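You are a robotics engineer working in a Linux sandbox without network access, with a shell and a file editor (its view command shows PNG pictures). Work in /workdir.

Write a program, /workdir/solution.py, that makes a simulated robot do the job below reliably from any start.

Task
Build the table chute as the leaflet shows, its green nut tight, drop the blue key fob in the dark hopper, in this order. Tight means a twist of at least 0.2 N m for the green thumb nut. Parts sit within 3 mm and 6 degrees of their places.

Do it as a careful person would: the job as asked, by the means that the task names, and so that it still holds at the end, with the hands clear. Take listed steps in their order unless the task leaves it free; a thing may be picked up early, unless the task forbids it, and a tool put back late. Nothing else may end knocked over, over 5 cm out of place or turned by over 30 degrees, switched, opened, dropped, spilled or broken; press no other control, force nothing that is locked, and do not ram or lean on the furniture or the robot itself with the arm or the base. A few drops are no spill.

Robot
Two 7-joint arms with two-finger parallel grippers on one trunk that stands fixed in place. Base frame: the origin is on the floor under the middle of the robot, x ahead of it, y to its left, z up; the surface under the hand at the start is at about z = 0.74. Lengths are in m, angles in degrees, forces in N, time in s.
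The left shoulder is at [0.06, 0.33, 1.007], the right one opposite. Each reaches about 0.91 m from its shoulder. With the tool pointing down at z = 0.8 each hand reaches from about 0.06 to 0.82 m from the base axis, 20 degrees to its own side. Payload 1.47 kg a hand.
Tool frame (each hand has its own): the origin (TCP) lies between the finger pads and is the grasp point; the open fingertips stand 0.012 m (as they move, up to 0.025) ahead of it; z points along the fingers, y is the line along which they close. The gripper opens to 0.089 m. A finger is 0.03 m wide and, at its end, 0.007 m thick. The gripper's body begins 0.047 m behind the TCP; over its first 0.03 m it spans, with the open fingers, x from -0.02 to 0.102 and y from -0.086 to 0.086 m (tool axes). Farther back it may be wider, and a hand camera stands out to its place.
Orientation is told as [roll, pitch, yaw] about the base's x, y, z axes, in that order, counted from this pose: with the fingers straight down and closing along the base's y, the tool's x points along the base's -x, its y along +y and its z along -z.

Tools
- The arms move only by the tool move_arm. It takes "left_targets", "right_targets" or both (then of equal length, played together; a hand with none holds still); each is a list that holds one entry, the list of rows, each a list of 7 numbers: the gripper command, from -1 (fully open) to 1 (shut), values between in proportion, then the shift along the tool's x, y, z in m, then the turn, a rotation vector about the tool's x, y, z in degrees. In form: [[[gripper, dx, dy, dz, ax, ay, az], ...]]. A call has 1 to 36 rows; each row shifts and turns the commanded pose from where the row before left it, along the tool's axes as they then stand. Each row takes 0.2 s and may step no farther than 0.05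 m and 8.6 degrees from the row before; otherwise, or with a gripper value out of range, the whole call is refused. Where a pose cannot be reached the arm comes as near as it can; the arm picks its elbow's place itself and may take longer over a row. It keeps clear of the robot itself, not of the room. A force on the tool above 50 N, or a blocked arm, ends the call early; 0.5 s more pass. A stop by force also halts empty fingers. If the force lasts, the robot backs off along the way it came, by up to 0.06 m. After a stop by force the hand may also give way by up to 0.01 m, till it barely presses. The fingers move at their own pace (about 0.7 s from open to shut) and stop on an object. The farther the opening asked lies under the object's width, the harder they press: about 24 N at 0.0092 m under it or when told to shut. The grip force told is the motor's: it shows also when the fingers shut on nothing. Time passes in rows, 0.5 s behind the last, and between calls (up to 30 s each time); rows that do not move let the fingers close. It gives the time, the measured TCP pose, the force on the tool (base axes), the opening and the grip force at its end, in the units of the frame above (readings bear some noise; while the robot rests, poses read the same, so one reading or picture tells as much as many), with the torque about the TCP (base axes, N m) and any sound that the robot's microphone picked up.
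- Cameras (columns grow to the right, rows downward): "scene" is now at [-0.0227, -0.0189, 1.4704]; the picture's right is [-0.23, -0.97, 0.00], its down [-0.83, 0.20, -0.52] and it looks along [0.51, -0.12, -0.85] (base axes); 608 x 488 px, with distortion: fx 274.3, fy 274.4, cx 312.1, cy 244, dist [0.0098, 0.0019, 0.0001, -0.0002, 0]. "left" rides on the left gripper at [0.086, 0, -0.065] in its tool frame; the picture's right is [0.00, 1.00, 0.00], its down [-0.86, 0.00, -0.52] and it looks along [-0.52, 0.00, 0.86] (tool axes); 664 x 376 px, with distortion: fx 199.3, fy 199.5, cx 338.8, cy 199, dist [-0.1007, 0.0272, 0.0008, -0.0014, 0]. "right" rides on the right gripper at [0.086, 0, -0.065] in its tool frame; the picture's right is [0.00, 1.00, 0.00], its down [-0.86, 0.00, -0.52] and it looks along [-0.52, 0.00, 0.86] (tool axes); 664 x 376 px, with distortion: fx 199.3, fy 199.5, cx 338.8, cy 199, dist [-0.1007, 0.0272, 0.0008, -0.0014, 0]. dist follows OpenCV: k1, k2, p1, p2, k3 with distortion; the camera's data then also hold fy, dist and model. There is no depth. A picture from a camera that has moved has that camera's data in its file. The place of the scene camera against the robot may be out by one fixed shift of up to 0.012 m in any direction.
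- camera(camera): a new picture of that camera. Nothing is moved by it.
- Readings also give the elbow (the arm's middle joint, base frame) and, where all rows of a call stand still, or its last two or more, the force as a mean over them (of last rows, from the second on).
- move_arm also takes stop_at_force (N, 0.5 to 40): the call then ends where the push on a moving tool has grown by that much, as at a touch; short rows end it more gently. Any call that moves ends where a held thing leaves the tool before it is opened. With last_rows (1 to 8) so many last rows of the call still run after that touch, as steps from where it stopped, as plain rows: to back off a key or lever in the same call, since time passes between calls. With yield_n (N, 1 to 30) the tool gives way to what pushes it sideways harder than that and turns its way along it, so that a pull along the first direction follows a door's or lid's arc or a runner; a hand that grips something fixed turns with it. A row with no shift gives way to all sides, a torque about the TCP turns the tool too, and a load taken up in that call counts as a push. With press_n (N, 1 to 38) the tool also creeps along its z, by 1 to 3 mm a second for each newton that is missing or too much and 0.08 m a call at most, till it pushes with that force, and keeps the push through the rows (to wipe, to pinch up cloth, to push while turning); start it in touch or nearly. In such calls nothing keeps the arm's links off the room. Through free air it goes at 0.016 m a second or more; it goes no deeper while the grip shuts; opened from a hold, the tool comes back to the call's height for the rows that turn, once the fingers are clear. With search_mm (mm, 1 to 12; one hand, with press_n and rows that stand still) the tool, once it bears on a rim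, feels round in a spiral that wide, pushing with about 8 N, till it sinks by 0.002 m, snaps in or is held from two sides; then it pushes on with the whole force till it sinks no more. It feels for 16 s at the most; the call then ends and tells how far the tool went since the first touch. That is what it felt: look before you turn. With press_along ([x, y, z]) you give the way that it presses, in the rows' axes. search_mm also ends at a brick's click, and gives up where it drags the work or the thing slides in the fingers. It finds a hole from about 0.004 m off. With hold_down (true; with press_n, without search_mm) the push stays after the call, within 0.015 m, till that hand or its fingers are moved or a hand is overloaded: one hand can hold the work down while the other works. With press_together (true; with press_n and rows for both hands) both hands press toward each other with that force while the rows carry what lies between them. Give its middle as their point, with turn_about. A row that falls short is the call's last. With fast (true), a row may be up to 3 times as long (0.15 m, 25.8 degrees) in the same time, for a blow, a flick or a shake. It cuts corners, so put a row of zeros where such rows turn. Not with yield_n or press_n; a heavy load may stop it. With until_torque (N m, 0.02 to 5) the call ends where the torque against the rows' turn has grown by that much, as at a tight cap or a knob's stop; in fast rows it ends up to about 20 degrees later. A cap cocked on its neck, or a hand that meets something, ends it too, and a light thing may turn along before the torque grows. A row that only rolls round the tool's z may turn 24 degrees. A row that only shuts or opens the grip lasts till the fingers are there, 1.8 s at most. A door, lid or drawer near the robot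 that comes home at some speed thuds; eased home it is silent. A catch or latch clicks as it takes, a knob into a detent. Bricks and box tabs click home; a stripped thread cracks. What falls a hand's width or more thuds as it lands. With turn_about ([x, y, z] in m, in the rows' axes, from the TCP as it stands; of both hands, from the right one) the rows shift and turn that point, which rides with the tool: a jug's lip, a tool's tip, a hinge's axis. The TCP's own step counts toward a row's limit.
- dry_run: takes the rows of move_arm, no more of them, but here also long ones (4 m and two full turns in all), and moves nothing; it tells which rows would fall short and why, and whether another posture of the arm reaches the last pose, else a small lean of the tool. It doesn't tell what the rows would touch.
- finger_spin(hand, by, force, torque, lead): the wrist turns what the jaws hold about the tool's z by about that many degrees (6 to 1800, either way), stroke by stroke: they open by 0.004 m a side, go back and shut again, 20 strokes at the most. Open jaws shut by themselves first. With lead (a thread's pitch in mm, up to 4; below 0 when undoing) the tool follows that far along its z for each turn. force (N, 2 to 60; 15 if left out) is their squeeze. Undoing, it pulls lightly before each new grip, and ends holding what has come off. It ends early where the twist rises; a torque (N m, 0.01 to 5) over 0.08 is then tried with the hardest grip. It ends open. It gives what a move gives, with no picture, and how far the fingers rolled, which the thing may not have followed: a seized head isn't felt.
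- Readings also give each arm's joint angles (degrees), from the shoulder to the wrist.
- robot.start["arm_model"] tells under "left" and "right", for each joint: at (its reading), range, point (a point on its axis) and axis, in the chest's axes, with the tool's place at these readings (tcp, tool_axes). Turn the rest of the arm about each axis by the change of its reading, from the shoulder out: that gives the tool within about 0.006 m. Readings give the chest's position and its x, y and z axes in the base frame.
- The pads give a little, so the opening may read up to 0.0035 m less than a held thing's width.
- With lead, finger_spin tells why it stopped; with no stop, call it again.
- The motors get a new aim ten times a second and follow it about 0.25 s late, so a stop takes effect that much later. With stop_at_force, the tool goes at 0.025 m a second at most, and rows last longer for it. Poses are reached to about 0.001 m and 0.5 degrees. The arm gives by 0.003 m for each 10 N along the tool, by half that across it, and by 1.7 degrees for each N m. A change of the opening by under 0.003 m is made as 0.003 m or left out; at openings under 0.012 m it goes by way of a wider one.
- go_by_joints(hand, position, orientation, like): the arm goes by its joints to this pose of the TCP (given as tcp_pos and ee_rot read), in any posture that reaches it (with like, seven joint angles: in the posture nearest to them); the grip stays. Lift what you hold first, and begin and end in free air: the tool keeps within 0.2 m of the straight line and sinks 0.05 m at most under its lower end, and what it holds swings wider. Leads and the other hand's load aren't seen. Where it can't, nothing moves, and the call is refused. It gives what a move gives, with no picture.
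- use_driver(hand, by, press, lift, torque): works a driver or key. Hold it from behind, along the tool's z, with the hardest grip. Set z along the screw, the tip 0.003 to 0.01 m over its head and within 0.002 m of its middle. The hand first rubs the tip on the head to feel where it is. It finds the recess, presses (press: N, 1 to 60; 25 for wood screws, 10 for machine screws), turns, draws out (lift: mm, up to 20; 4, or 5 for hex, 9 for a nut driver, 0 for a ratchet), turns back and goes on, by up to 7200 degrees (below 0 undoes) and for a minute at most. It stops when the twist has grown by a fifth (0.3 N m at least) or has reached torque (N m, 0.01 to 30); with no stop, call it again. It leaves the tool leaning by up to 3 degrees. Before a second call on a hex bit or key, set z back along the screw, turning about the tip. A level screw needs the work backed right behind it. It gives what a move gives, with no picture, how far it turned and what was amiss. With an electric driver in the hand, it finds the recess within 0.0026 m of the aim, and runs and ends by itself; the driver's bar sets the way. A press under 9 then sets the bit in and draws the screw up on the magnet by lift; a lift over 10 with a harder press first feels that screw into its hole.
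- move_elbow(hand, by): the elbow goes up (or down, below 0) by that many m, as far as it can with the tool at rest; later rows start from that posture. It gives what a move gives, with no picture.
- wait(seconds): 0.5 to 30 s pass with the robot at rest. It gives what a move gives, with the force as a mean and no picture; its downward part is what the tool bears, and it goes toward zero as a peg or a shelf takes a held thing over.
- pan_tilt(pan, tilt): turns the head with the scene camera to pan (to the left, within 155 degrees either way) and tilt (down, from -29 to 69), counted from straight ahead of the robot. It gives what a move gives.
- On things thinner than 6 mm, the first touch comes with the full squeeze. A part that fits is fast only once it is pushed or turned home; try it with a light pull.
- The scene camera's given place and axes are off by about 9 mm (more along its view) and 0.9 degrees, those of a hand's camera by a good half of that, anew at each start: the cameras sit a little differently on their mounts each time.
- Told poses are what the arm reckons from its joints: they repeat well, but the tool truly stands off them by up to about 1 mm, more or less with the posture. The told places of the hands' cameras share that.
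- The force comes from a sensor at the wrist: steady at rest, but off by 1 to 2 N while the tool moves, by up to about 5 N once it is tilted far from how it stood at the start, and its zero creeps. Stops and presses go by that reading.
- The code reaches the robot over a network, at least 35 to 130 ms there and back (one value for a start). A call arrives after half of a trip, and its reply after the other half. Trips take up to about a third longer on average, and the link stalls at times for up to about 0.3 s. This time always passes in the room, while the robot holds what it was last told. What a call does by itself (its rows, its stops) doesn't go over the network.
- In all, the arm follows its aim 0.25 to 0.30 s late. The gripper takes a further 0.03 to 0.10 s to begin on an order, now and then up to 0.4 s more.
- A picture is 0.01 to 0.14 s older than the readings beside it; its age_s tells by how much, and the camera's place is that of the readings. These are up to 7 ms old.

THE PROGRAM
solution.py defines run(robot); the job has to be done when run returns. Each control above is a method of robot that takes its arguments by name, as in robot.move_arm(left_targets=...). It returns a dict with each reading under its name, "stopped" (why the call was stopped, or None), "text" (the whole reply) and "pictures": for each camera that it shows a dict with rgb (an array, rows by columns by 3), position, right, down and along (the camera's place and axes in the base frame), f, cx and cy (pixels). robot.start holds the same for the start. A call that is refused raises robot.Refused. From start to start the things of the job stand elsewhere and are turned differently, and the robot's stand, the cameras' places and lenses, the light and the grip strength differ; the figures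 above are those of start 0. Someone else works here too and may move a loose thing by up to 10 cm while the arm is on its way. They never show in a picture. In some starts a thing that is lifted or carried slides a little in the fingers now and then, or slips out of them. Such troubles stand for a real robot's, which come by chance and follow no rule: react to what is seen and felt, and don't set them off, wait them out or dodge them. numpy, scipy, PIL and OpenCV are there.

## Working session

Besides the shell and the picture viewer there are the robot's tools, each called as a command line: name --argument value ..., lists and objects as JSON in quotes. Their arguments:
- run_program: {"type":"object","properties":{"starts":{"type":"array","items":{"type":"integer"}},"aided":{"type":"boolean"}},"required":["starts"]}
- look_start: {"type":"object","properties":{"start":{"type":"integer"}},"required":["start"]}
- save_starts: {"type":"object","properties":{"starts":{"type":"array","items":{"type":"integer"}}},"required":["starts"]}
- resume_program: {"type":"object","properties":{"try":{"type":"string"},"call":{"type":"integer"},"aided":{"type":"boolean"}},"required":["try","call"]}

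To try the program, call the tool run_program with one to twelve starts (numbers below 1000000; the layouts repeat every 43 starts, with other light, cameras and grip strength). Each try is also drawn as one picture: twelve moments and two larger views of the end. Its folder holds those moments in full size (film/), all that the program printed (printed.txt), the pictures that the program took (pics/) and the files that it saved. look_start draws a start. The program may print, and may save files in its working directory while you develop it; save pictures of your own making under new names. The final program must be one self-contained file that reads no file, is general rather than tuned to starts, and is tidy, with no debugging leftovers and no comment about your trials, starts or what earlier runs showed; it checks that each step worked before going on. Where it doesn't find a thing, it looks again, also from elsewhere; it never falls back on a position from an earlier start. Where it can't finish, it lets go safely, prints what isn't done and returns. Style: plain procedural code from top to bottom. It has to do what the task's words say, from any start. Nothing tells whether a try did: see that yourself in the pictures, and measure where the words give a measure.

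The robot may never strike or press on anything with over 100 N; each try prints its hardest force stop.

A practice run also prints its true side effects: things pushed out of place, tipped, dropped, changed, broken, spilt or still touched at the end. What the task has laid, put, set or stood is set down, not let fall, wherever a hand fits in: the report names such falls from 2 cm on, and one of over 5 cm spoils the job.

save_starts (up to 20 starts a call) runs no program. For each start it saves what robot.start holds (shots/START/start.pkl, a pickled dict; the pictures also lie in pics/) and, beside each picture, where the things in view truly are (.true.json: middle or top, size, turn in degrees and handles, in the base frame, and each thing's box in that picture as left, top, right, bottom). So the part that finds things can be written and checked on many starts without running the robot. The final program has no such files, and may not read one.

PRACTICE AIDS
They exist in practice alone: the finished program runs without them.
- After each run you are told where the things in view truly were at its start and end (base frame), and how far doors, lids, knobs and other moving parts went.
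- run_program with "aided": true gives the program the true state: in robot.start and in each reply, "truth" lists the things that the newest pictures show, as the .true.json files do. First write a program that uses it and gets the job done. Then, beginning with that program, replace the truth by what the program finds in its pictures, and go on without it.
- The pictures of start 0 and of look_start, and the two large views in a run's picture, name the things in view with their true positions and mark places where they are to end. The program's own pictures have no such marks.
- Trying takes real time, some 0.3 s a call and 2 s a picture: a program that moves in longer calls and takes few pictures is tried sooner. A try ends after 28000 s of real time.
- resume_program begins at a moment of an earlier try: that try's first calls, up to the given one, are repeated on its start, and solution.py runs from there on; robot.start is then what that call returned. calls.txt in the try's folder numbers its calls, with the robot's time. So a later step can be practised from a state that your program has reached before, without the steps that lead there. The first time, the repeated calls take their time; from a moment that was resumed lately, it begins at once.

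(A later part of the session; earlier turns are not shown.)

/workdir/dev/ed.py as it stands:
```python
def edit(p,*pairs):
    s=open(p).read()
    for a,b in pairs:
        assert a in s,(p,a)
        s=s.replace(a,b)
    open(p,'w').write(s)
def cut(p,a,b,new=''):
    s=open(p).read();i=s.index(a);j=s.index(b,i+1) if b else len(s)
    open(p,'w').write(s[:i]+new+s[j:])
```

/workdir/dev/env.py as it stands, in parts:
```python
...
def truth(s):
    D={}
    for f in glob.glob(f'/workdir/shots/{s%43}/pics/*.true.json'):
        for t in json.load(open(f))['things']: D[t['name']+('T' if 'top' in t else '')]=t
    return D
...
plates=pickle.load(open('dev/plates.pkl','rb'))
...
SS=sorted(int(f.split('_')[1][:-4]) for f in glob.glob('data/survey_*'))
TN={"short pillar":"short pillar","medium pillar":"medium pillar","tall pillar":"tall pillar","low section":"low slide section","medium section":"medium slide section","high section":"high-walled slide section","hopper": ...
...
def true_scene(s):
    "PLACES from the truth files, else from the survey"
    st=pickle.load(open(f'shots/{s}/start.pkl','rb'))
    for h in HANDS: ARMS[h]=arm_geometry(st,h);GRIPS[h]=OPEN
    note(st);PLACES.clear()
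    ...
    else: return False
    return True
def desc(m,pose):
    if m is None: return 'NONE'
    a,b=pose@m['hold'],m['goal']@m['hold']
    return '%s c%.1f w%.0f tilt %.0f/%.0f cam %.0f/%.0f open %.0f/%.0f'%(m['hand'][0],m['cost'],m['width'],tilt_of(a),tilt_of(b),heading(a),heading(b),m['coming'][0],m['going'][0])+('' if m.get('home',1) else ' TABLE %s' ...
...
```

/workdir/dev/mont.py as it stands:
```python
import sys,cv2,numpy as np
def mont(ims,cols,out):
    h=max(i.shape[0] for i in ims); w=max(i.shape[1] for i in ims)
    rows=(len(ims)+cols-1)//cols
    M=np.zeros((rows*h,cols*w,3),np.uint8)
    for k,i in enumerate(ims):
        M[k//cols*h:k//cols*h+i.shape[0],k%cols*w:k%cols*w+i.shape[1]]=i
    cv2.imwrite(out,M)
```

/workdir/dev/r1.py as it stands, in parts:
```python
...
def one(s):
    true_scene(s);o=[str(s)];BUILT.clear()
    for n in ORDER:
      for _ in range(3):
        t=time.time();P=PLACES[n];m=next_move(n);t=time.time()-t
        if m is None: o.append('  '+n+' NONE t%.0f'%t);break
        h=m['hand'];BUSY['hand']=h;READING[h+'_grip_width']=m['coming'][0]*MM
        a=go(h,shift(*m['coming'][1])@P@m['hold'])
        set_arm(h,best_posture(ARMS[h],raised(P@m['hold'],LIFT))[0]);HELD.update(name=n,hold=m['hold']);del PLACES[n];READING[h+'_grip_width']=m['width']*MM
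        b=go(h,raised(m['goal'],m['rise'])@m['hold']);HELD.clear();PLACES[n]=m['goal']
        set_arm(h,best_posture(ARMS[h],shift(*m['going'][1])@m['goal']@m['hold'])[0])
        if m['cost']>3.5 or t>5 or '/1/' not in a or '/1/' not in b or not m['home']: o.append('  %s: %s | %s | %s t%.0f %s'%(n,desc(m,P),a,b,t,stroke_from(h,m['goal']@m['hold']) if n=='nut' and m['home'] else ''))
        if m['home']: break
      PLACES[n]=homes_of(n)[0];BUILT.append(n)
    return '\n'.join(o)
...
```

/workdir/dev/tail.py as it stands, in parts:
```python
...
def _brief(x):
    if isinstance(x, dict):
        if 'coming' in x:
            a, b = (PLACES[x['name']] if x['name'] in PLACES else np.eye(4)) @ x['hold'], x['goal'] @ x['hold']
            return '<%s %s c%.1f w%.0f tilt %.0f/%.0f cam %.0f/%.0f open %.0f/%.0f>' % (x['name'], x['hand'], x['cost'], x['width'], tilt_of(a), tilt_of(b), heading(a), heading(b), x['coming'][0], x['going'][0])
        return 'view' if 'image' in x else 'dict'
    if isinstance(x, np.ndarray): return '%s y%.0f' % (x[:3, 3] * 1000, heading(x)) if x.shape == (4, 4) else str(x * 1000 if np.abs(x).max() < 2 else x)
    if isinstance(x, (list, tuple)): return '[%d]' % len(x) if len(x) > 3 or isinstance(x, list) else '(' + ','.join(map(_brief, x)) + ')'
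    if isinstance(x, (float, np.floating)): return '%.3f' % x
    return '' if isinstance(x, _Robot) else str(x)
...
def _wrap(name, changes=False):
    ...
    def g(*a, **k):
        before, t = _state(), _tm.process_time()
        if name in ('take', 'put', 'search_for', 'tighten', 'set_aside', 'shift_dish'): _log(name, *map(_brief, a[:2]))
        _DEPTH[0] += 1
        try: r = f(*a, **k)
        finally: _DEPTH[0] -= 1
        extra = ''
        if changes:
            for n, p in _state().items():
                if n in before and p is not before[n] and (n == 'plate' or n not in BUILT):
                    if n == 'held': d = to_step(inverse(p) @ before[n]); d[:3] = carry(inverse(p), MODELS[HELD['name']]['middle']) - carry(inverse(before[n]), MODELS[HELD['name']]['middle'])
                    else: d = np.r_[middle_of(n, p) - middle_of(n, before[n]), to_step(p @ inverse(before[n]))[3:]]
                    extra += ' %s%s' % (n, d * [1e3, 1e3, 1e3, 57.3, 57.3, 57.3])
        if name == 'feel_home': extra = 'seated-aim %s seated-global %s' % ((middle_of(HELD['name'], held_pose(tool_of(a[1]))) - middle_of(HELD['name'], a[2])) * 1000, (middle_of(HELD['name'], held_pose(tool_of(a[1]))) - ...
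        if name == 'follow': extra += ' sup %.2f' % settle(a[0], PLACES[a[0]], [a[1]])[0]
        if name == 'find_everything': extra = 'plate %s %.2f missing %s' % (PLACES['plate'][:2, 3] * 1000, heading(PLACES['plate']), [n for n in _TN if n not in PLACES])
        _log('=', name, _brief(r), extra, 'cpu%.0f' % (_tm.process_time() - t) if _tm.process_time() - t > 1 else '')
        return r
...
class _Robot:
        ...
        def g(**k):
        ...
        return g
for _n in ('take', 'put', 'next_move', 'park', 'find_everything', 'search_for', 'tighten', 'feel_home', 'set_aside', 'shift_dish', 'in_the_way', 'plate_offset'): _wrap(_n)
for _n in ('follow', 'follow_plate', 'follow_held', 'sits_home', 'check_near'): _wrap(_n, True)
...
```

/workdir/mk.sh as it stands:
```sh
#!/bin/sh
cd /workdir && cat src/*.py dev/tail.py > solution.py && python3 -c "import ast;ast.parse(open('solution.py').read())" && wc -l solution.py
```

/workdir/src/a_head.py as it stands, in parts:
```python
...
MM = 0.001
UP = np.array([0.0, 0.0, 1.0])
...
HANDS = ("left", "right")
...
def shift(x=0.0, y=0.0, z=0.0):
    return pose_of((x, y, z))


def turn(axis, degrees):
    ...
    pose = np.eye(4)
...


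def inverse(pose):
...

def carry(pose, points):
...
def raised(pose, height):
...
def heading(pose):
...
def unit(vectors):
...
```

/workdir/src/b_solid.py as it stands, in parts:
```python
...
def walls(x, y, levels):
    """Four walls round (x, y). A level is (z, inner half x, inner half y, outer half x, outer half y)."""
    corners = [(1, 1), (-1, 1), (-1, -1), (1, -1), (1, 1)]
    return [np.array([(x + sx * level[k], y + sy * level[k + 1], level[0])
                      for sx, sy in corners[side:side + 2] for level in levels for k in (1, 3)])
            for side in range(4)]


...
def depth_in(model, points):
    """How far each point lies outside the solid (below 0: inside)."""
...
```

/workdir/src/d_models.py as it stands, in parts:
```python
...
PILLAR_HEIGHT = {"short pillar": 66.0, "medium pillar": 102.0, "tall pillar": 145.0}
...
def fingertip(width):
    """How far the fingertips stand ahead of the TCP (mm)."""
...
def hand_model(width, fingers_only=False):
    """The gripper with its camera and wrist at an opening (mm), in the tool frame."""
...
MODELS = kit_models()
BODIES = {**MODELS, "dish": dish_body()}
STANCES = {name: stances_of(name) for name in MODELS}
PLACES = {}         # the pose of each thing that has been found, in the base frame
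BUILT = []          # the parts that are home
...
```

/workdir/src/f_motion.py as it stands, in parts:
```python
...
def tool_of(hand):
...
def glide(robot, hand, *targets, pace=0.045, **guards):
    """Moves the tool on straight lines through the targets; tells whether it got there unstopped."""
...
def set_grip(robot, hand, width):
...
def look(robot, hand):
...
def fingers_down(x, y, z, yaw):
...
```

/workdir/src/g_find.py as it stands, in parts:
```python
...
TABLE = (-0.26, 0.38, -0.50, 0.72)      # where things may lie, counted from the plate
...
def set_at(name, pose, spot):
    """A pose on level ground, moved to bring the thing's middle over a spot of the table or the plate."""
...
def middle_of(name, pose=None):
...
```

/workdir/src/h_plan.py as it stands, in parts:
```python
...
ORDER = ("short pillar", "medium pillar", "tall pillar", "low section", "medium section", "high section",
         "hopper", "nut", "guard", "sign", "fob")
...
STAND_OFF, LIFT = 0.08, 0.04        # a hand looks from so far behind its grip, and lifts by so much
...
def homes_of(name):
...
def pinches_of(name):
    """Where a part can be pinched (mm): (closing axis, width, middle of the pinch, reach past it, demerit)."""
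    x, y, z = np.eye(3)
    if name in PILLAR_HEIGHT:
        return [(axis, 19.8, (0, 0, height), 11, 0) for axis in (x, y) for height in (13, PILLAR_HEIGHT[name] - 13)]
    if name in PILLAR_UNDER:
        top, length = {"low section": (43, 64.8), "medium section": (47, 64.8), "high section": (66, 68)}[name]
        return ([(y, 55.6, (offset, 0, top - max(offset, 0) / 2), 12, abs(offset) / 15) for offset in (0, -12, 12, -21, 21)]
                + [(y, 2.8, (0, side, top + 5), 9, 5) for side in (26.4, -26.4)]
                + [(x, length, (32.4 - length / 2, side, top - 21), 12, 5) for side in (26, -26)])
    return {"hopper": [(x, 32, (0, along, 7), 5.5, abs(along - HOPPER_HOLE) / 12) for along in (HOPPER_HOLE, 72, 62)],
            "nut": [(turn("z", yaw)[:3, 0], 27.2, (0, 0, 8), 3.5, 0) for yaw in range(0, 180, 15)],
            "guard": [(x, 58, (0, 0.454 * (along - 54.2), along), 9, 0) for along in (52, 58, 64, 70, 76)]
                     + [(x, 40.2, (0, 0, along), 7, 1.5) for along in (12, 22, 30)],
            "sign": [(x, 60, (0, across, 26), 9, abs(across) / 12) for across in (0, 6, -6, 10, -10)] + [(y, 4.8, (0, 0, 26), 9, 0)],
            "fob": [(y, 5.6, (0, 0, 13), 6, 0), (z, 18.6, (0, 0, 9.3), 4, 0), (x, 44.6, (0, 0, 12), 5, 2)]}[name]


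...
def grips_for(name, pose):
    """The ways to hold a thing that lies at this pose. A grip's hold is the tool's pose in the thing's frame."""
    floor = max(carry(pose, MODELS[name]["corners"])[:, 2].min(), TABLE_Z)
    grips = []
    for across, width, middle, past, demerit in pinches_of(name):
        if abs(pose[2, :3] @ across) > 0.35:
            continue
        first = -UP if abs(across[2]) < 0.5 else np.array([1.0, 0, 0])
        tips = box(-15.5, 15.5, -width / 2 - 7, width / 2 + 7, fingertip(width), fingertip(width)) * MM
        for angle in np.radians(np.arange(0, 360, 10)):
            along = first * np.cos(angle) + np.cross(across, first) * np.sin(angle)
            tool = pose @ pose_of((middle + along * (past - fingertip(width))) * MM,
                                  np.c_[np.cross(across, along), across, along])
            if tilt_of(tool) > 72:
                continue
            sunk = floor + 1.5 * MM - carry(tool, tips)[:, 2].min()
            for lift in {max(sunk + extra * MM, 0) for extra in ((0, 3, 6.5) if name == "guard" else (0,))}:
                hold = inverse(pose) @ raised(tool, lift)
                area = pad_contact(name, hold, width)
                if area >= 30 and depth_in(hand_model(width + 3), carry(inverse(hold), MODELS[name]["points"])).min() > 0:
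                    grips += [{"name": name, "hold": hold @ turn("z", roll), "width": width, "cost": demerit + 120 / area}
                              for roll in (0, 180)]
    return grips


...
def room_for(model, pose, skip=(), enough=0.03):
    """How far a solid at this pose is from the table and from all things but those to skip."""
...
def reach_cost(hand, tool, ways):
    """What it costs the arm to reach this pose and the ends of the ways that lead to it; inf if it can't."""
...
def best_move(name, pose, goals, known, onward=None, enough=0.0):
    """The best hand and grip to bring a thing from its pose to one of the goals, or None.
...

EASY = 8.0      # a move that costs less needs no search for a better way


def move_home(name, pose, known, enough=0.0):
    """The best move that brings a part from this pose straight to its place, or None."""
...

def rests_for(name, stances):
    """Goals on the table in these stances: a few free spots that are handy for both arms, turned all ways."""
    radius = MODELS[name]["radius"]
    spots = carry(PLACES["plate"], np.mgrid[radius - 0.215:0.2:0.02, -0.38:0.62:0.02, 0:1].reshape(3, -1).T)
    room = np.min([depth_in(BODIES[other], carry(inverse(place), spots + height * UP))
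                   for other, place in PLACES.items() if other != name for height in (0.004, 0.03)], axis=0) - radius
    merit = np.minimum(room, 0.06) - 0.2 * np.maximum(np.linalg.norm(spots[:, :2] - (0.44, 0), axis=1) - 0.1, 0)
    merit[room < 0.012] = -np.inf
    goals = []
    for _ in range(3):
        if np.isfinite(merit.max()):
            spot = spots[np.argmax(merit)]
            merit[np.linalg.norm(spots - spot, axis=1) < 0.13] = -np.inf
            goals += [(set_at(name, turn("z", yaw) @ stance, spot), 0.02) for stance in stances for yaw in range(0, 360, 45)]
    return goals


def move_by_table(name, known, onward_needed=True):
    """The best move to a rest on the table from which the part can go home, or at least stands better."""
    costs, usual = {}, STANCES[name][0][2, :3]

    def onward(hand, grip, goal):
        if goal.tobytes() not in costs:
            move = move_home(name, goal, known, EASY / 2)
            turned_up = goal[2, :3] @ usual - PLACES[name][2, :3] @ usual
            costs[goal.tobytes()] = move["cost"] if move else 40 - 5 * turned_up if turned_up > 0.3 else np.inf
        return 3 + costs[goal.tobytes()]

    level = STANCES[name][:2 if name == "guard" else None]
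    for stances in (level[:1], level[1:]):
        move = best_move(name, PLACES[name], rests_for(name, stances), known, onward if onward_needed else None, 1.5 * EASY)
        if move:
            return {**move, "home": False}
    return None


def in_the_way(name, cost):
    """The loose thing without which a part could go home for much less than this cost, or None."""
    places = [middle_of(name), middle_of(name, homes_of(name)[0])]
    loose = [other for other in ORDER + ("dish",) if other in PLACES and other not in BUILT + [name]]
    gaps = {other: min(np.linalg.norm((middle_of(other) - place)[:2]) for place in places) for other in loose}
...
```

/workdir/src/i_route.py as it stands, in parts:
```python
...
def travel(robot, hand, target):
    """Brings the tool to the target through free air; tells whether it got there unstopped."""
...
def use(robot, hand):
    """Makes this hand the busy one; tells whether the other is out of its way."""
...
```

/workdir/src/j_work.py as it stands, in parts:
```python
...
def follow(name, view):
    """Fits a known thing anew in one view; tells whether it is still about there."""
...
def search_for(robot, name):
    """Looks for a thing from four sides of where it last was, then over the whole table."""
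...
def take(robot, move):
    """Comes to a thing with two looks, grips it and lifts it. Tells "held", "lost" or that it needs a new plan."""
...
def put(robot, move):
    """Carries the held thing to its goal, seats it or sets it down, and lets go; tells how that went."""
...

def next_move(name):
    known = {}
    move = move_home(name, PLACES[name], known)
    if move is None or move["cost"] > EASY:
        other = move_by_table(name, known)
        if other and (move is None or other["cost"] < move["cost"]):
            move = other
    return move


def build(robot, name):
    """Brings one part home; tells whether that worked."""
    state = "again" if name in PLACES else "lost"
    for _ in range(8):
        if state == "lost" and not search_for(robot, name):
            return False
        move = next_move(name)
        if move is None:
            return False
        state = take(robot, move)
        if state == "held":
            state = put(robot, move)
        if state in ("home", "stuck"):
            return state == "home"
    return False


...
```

```bash
cd /workdir && python3 - <<'E'
exec(open('dev/ed.py').read())
edit('src/h_plan.py',
('''        return [(axis, 19.8, (0, 0, height), 11, 0) for axis in (x, y) for height in (13, PILLAR_HEIGHT[name] - 13)]
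''','''        return [(axis, 19.8, (0, 0, height), past, demerit) for axis in (x, y) for height in (13, PILLAR_HEIGHT[name] - 13)
                for past, demerit in ((11, 0), (2, 2))]
'''),
('''            sunk = floor + 1.5 * MM - carry(tool, tips)[:, 2].min()
''','''            sunk = floor + 1.5 * MM - carry(tool, tips)[:, 2].min()
            if sunk > 0 and abs(tool[2, 0]) > 0.1:
                tool = tool @ shift(x=np.clip(sunk / tool[2, 0], -8 * MM, 8 * MM))
                sunk = floor + 1.5 * MM - carry(tool, tips)[:, 2].min()
'''))
cut('src/h_plan.py','def rests_for',None,'''def rests_for(name, stances):
    """Goals on the table in these stances, turned all ways, on free spots that are handy for both arms."""
    model, plate = MODELS[name], PLACES["plate"]
    spots = carry(plate, np.mgrid[-0.19:0.2:0.015, -0.38:0.62:0.02, 0:1].reshape(3, -1).T)
    room = np.min([depth_in(BODIES[other], carry(inverse(place), spots + height * UP))
                   for other, place in PLACES.items() if other != name for height in (0.004, 0.03)], axis=0)
    merit = np.minimum(room, model["radius"] + 0.05) - 0.25 * np.linalg.norm(spots[:, :2] - (0.42, 0), axis=1)
    spots = spots[[k for k in np.argsort(-merit) if room[k] > model["half"].min() + 0.025]]
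    goals = []
    for turned in (turn("z", yaw) @ stance for stance in stances for yaw in range(0, 360, 45)):
        chosen = []
        for spot in spots:
            if len(chosen) < 2 and all(np.linalg.norm(spot - other) > 0.15 for other in chosen):
                goal = set_at(name, turned, spot)
                on_table = carry(inverse(plate) @ goal, model["corners"])[:, 0].min() > TABLE_FRONT
                if on_table and room_for(model, goal, [name, "table"]) > 0.02:
                    chosen.append(spot)
                    goals.append((goal, 0.02))
    return goals


def move_by_table(name, known, onward_needed=True):
    """The best move to a rest on the table from which the part can go home, or at least stands better."""
    costs, usual = {}, STANCES[name][0][2, :3]

    def onward(hand, grip, goal):
        if goal.tobytes() not in costs:
            move = move_home(name, goal, known, EASY / 2)
            turned_up = goal[2, :3] @ usual - PLACES[name][2, :3] @ usual
            costs[goal.tobytes()] = move["cost"] if move else 40 - 5 * turned_up if turned_up > 0.3 else np.inf
        return 3 + costs[goal.tobytes()]

    level = STANCES[name][:2 if name == "guard" else None]
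    for stances in (level[:1], level[1:]):
        move = best_move(name, PLACES[name], rests_for(name, stances), known, onward if onward_needed else None, 2 * EASY)
        if move:
            return {**move, "home": False}
    return None


def loose_near(name, places):
    """The other loose things that lie near these places, nearest first."""
    gaps = {other: min(np.linalg.norm((middle_of(other) - place)[:2]) for place in places)
            for other in ORDER + ("dish",) if other in PLACES and other not in BUILT + [name]}
    return sorted((other for other in gaps if gaps[other] < 0.17), key=gaps.get)


def shut_in_by(name):
    """A later part that the hands would hardly get at once this one is home, or None."""
    def taking(other):
        move = best_move(other, PLACES[other], [(PLACES[other], LIFT)], {}, enough=EASY)
        return move["cost"] if move else np.inf

    place, home = PLACES[name], homes_of(name)[0]
    for other in loose_near(name, [middle_of(name, home)]):
        if other != "dish":
            PLACES[name] = home
            later = taking(other)
            PLACES[name] = place
            if later > EASY and later > taking(other) + 3:
                return other
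    return None


def in_the_way(name, cost):
    """The loose thing without which a part could go home for much less than this cost, or None."""
    for other in loose_near(name, [middle_of(name), middle_of(name, homes_of(name)[0])]):
        place = PLACES.pop(other)
        move = move_home(name, PLACES[name], {}, EASY) or cost == np.inf and move_by_table(name, {})
        PLACES[other] = place
        if move and move["cost"] + 6 < cost:
            return other
    return None


def next_move(name):
    """The move that brings a part home or, where that is hard, makes it easier; "dish" if the dish has to give way."""
    other = shut_in_by(name)
    aside = other and move_by_table(other, {}, False)
    if aside:
        return aside
    known = {}
    move = move_home(name, PLACES[name], known)
    if move is None or move["cost"] > EASY:
        options = [option for option in (move, move_by_table(name, known)) if option]
        move = min(options, key=lambda option: option["cost"], default=None)
        other = in_the_way(name, move["cost"] if move else np.inf)
        if other == "dish" and not NUDGED:
            return "dish"
        aside = other in ORDER and move_by_table(other, {}, False)
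    return aside or move


''')
edit('src/h_plan.py',('better way\n','better way\nTABLE_FRONT = -0.22\nNUDGED = []     # the dish gives way once at most\n'))
cut('src/j_work.py','def next_move','def build')
E
cat >> dev/env.py <<'E'
def truth_scene(s):
    "PLACES from the survey if there is one, else from the truth files"
    if true_scene(s) and len(PLACES)==16: return
    T=truth(s);have=dict(PLACES);PLACES['plate']=shift(plates[s][0]+.0005,plates[s][1]+.0004,.74)
    for n,k in TN.items():
        t=T.get(k)
        if t is None or n in have: continue
        R=turn('z',t['yaw'])
        if n=='guard': R=R@turn('x',t['tilt']*GS)
        elif n=='dish':
            PLACES[n]=shift(*t['centre'])@shift(z=-.0245)
            continue
        elif n=='short pillar' and t['tilt']>45: R=R@turn('x',90)
        elif n=='leaflet': PLACES[n]=shift(*t['centre'][:2],.74)@turn('z',t['yaw']+LY);continue
        PLACES[n]=shift(*t['centre'])@R@shift(*-MODELS[n]['middle'])
    if 'pillar board' not in PLACES and 'medium pillar' in PLACES and 'tall pillar' in PLACES:
        a,b=PLACES['medium pillar'][:3,3],PLACES['tall pillar'][:3,3];PLACES['pillar board']=shift(a[0],a[1],.74)@turn('z',np.degrees(np.arctan2(*(a-b)[1::-1])))
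GS,LY=1,90
E
cat > dev/q2.py <<'E'
exec(open("dev/env.py").read())
for s in SS:
    true_scene(s);T=truth(s);g=T.get(TN['guard']);l=T.get(TN['leaflet'])
    print(s,g and (g['yaw'],g['tilt']),Rotation.from_matrix(PLACES['guard'][:3,:3]).as_euler('xyz',degrees=True).round(),l and (l['centre'],l['yaw']),PLACES['leaflet'][:3,3],round(heading(PLACES['leaflet'])))
for s in range(43): print(s,[n for n in TN if TN[n] not in truth(s) and n not in('leaflet','pillar board')],end=' ')
E
python3 dev/q2.py
```

```text
0 (165.0, 81) [-82.   2. -15.] None [ 0.748 -0.347  0.74 ] 2
4 (97.0, 81) [-82.  -1. -83.] ([0.735, -0.124, 0.873], -100.0) [ 0.738 -0.124  0.74 ] -9
7 (127.0, 81) [-82.  -1. -53.] None [ 0.731 -0.553  0.74 ] -2
9 (-89.0, 77) [-78.   2.  91.] None [ 0.937 -0.356  0.74 ] 6
11 (-60.0, 77) [-75.   1. 119.] None [ 0.794 -0.154  0.74 ] -12
14 (-143.0, 81) [-81.  -1.  37.] None [ 0.954 -0.132  0.74 ] 3
17 (-125.0, 79) [-79.   7.  55.] None [ 0.913 -0.173  0.74 ] 9
22 (-92.0, 98) [-97.   0.  88.] None [ 0.871 -0.263  0.74 ] -2
23 (4.0, 81) [ -85.   -3. -176.] None [ 0.859 -0.131  0.74 ] 1
30 (13.0, 81) [ -82.   -2. -167.] None [ 0.922 -0.14   0.74 ] 4
32 (152.0, 81) [-82.   1. -28.] None [ 0.899 -0.228  0.74 ] 6
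38 (145.0, 81) [-84.   4. -35.] None [ 0.864 -0.036  0.74 ] -11
0 [] 1 [] 2 ['dish'] 3 [] 4 [] 5 [] 6 [] 7 [] 8 [] 9 ['dish', 'print board'] 10 [] 11 [] 12 ['dish'] 13 ['print board'] 14 ['dish'] 15 [] 16 [] 17 [] 18 [] 19 [] 20 [] 21 ['dish', 'print board'] 22 [] 23 ['dish', 'print board'] 24 ['nut', 'print board'] 25 [] 26 [] 27 [] 28 ['print board'] 29 ['dish'] 30 ['dish', 'print board'] 31 ['dish'] 32 ['dish', 'print board'] 33 ['print board'] 34 ['print board'] 35 [] 36 ['print board'] 37 [] 38 ['dish'] 39 ['print board'] 40 [] 41 [] 42 ['dish', 'print board'] 
```

```bash
cd /workdir && python3 - <<'E'
exec(open('dev/ed.py').read())
cut('dev/env.py','def truth_scene',None)
cut('src/j_work.py','def build','def run','''def nudge_dish(robot, name):
    """Slides the dish a little away from where a part lies or belongs, with shut fingers against its inner wall."""
    NUDGED.append(name)
    dish = PLACES["dish"]
    ends = [middle_of(name), middle_of(name, homes_of(name)[0])]
    away = unit(min(((middle_of("dish") - end) * (1, 1, 0) for end in ends), key=np.linalg.norm))
    ways = [turn("z", yaw)[:3, :3] @ away for yaw in (0, 20, -20, 40, -40)]
    way = max(ways, key=lambda way: room_for(BODIES["dish"], shift(*way * NUDGE) @ dish, ["dish", "plate", "table"], 0.005))
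    x, y, z = middle_of("dish") + way * 0.035 + (0, 0, fingertip(0) * MM - 0.024)
    tools = [fingers_down(x, y, z, np.degrees(np.arctan2(way[1], way[0])) + side) for side in (90, -90)]
    options = [(reach_cost(hand, tool, [STAND_OFF * UP, way * 0.06]), hand, tool) for hand in HANDS for tool in tools
               if min(room_for(hand_model(0), raised(tool, height), ["dish"]) for height in (0, 0.04, STAND_OFF)) > 0.004]
    cost, hand, tool = min(options, key=lambda entry: entry[0], default=(np.inf, None, None))
    if np.isfinite(cost) and use(robot, hand):
        set_grip(robot, hand, 0)
        if travel(robot, hand, raised(tool, STAND_OFF)) and glide(robot, hand, tool, stop_at_force=4):
            glide(robot, hand, shift(*way * (DISH_WALL - 0.035 + NUDGE)) @ tool, stop_at_force=10)
            pushed = (tool_of(hand) - tool)[:3, 3] @ way - (DISH_WALL - 0.035)
            PLACES["dish"] = shift(*way * max(pushed, 0)) @ dish
            glide(robot, hand, shift(*way * -0.015) @ tool_of(hand))
        glide(robot, hand, raised(tool_of(hand), STAND_OFF), stop_at_force=8)
        follow("dish", look(robot, hand))


def build(robot, name):
    """Brings one part home; tells whether that worked."""
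    lost = None if name in PLACES else name
    for _ in range(10):
        if lost and not search_for(robot, lost) and lost == name:
            return False
        move, lost = next_move(name), None
        if move is None:
            return False
        if move == "dish":
            nudge_dish(robot, name)
            continue
        state = take(robot, move)
        if state == "held":
            state = put(robot, move)
        if state in ("home", "stuck"):
            return state == "home"
        if state == "lost":
            lost = move["name"]
    return False


''')
edit('src/h_plan.py',('NUDGED = [] ','NUDGE, DISH_WALL = 0.028, 0.063     # how far the dish gives way; how far from its middle shut fingers meet its wall\nNUDGED = [] '))
edit('dev/tail.py',("'shift_dish', 'in","'nudge_dish', 'in"),("'set_aside', 'shift_dish'):","'nudge_dish'):"),
("x['coming'][0], x['going'][0])","x['coming'][0], x['going'][0]) + ('' if x['home'] else ' TABLE %s' % (x['goal'][:3, 3] * 1000))"))
edit('dev/r1.py',("        if m is None:","        if m=='dish':\n            NUDGED.append(1);PLACES['dish']=shift(-NUDGE)@PLACES['dish'];o.append('  dish t%.0f'%t);continue\n        if m is None:"),
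("        h=m['hand'];","        n0=n;n=m['name'];P=PLACES[n]\n        h=m['hand'];"),("        if m['home']: break","        n=n0\n        if m['home']: break"),("BUILT.clear()","BUILT.clear();NUDGED.clear()"),("range(3)","range(4)"))
E
time python3 dev/r1.py 7 9 14 23 30 32 38 17
```

```text
7
  short pillar NONE t10
  nut: r c5.5 w27 tilt 10/10 cam 104/45 open 47/47 | 0/1/0 | 1/1/1 t6 105
  guard: r c5.0 w58 tilt 42/40 cam -144/-90 open 78/78 | 0/1/0 | 2/1/3 t3 
  sign: r c5.4 w60 tilt 20/20 cam -168/-180 open 80/80 | 0/1/0 | 0/1/7 t3 
9
  nut: r c8.8 w27 tilt 20/20 cam -12/45 open 47/47 | 0/1/0 | 0/1/2 t21 45
  guard: r c5.1 w58 tilt 18/60 cam 2/-90 open 78/78 | 0/1/1 | 1/1/2 t4 
  dish t17
  sign: r c4.2 w60 tilt 20/20 cam -174/-180 open 80/80 | 0/1/0 | 0/1/7 t3 
  fob: r c5.9 w6 tilt 0/0 cam 96/-0 open 26/26 TABLE [0.45 0.12 0.74] | 2/1/1 | 3/1/5 t1 
14
  short pillar: l c8.0 w20 tilt 50/50 cam -34/-90 open 40/40 | 2/1/3 | 3/1/5 t0 
  hopper: r c7.3 w32 tilt 0/0 cam 79/-90 open 52/52 TABLE [0.46 0.1  0.74] | 0/1/0 | 1/1/2 t7 
  nut: r c11.7 w27 tilt 0/0 cam 102/105 open 47/47 TABLE [0.46 0.06 0.74] | 0/1/0 | 0/1/2 t21 
  nut: l c6.2 w27 tilt 10/10 cam -165/30 open 47/47 | 1/1/4 | 4/1/4 t9 90
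  guard: r c5.2 w58 tilt 31/50 cam 126/90 open 78/78 | 2/1/1 | 1/1/4 t2 
  sign: r c3.5 w60 tilt 10/10 cam 173/180 open 80/80 | 0/1/0 | 0/1/7 t3 
23
  short pillar: r c1.1 w20 tilt 10/10 cam 47/90 open 40/40 | 0/1/0 | 2/1/2 t7 
  guard: l c7.1 w58 tilt 5/0 cam -87/45 open 78/78 TABLE [0.5  0.14 0.74] | 0/1/1 | 6/1/6 t9 
  nut: r c6.9 w27 tilt 10/10 cam -21/30 open 47/47 | 0/1/0 | 0/1/1 t5 60
  guard: l c11.0 w58 tilt 10/10 cam 45/90 open 78/78 TABLE [ 0.35 -0.01  0.74] | 1/1/5 | 7/1/6 t75 
  guard: r c5.3 w58 tilt 40/40 cam 90/90 open 78/78 | 2/1/5 | 6/1/5 t5 
30
  hopper: r c4.1 w32 tilt 30/30 cam -86/-0 open 52/52 | 0/1/0 | 1/1/1 t1 
  nut: r c10.0 w27 tilt 30/30 cam -116/45 open 47/34 | 1/1/0 | 0/1/2 t14 60
  guard: r c5.1 w58 tilt 42/40 cam -79/90 open 78/78 | 0/1/1 | 1/1/1 t3 
  dish t29
  sign: r c5.0 w60 tilt 20/20 cam -179/180 open 80/80 | 0/1/0 | 0/1/7 t3 
32
  high section: l c14.8 w68 tilt 40/40 cam -44/90 open 88/88 TABLE [0.47 0.21 0.74] | 2/1/5 | 9/1/2 t6 
  hopper: r c4.0 w32 tilt 30/30 cam 10/-0 open 52/52 | 1/1/0 | 1/1/1 t0 
  nut: r c10.0 w27 tilt 30/30 cam -150/45 open 47/34 | 1/1/0 | 0/1/2 t23 60
  guard: r c5.8 w58 tilt 22/60 cam 62/90 open 78/78 | 3/1/5 | 7/1/4 t8 
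  sign: r c5.0 w60 tilt 20/20 cam -179/180 open 80/80 | 0/1/0 | 1/1/8 t3 
  fob: r c6.7 w6 tilt 0/0 cam 93/135 open 26/26 TABLE [ 0.45 -0.01  0.74] | 2/1/1 | 1/1/1 t3 
38
  guard: l c11.3 w58 tilt 7/10 cam -125/-0 open 70/78 TABLE [0.47 0.22 0.74] | 3/1/3 | 7/1/3 t7 
  hopper: r c3.9 w32 tilt 30/30 cam 7/-180 open 52/52 | 1/1/0 | 1/1/1 t1 
  nut: r c10.0 w27 tilt 30/30 cam -12/45 open 47/34 | 1/1/1 | 3/1/1 t28 60
  guard: r c5.5 w58 tilt 20/60 cam 180/90 open 78/78 | 2/1/3 | 10/1/5 t4 
  sign: l c4.9 w60 tilt 20/20 cam -177/-180 open 80/80 | 1/1/1 | 4/1/5 t4 
17
  nut: r c7.8 w27 tilt 20/20 cam -146/45 open 47/47 | 1/1/0 | 0/1/2 t5 60
  guard: r c5.4 w58 tilt 20/60 cam -33/-90 open 78/78 | 2/1/2 | 2/1/3 t2 
  sign: r c3.9 w60 tilt 10/10 cam 179/180 open 80/80 | 0/1/0 | 0/1/7 t2 
real	3m54.152s
user	7m22.985s
sys	0m0.096s
```

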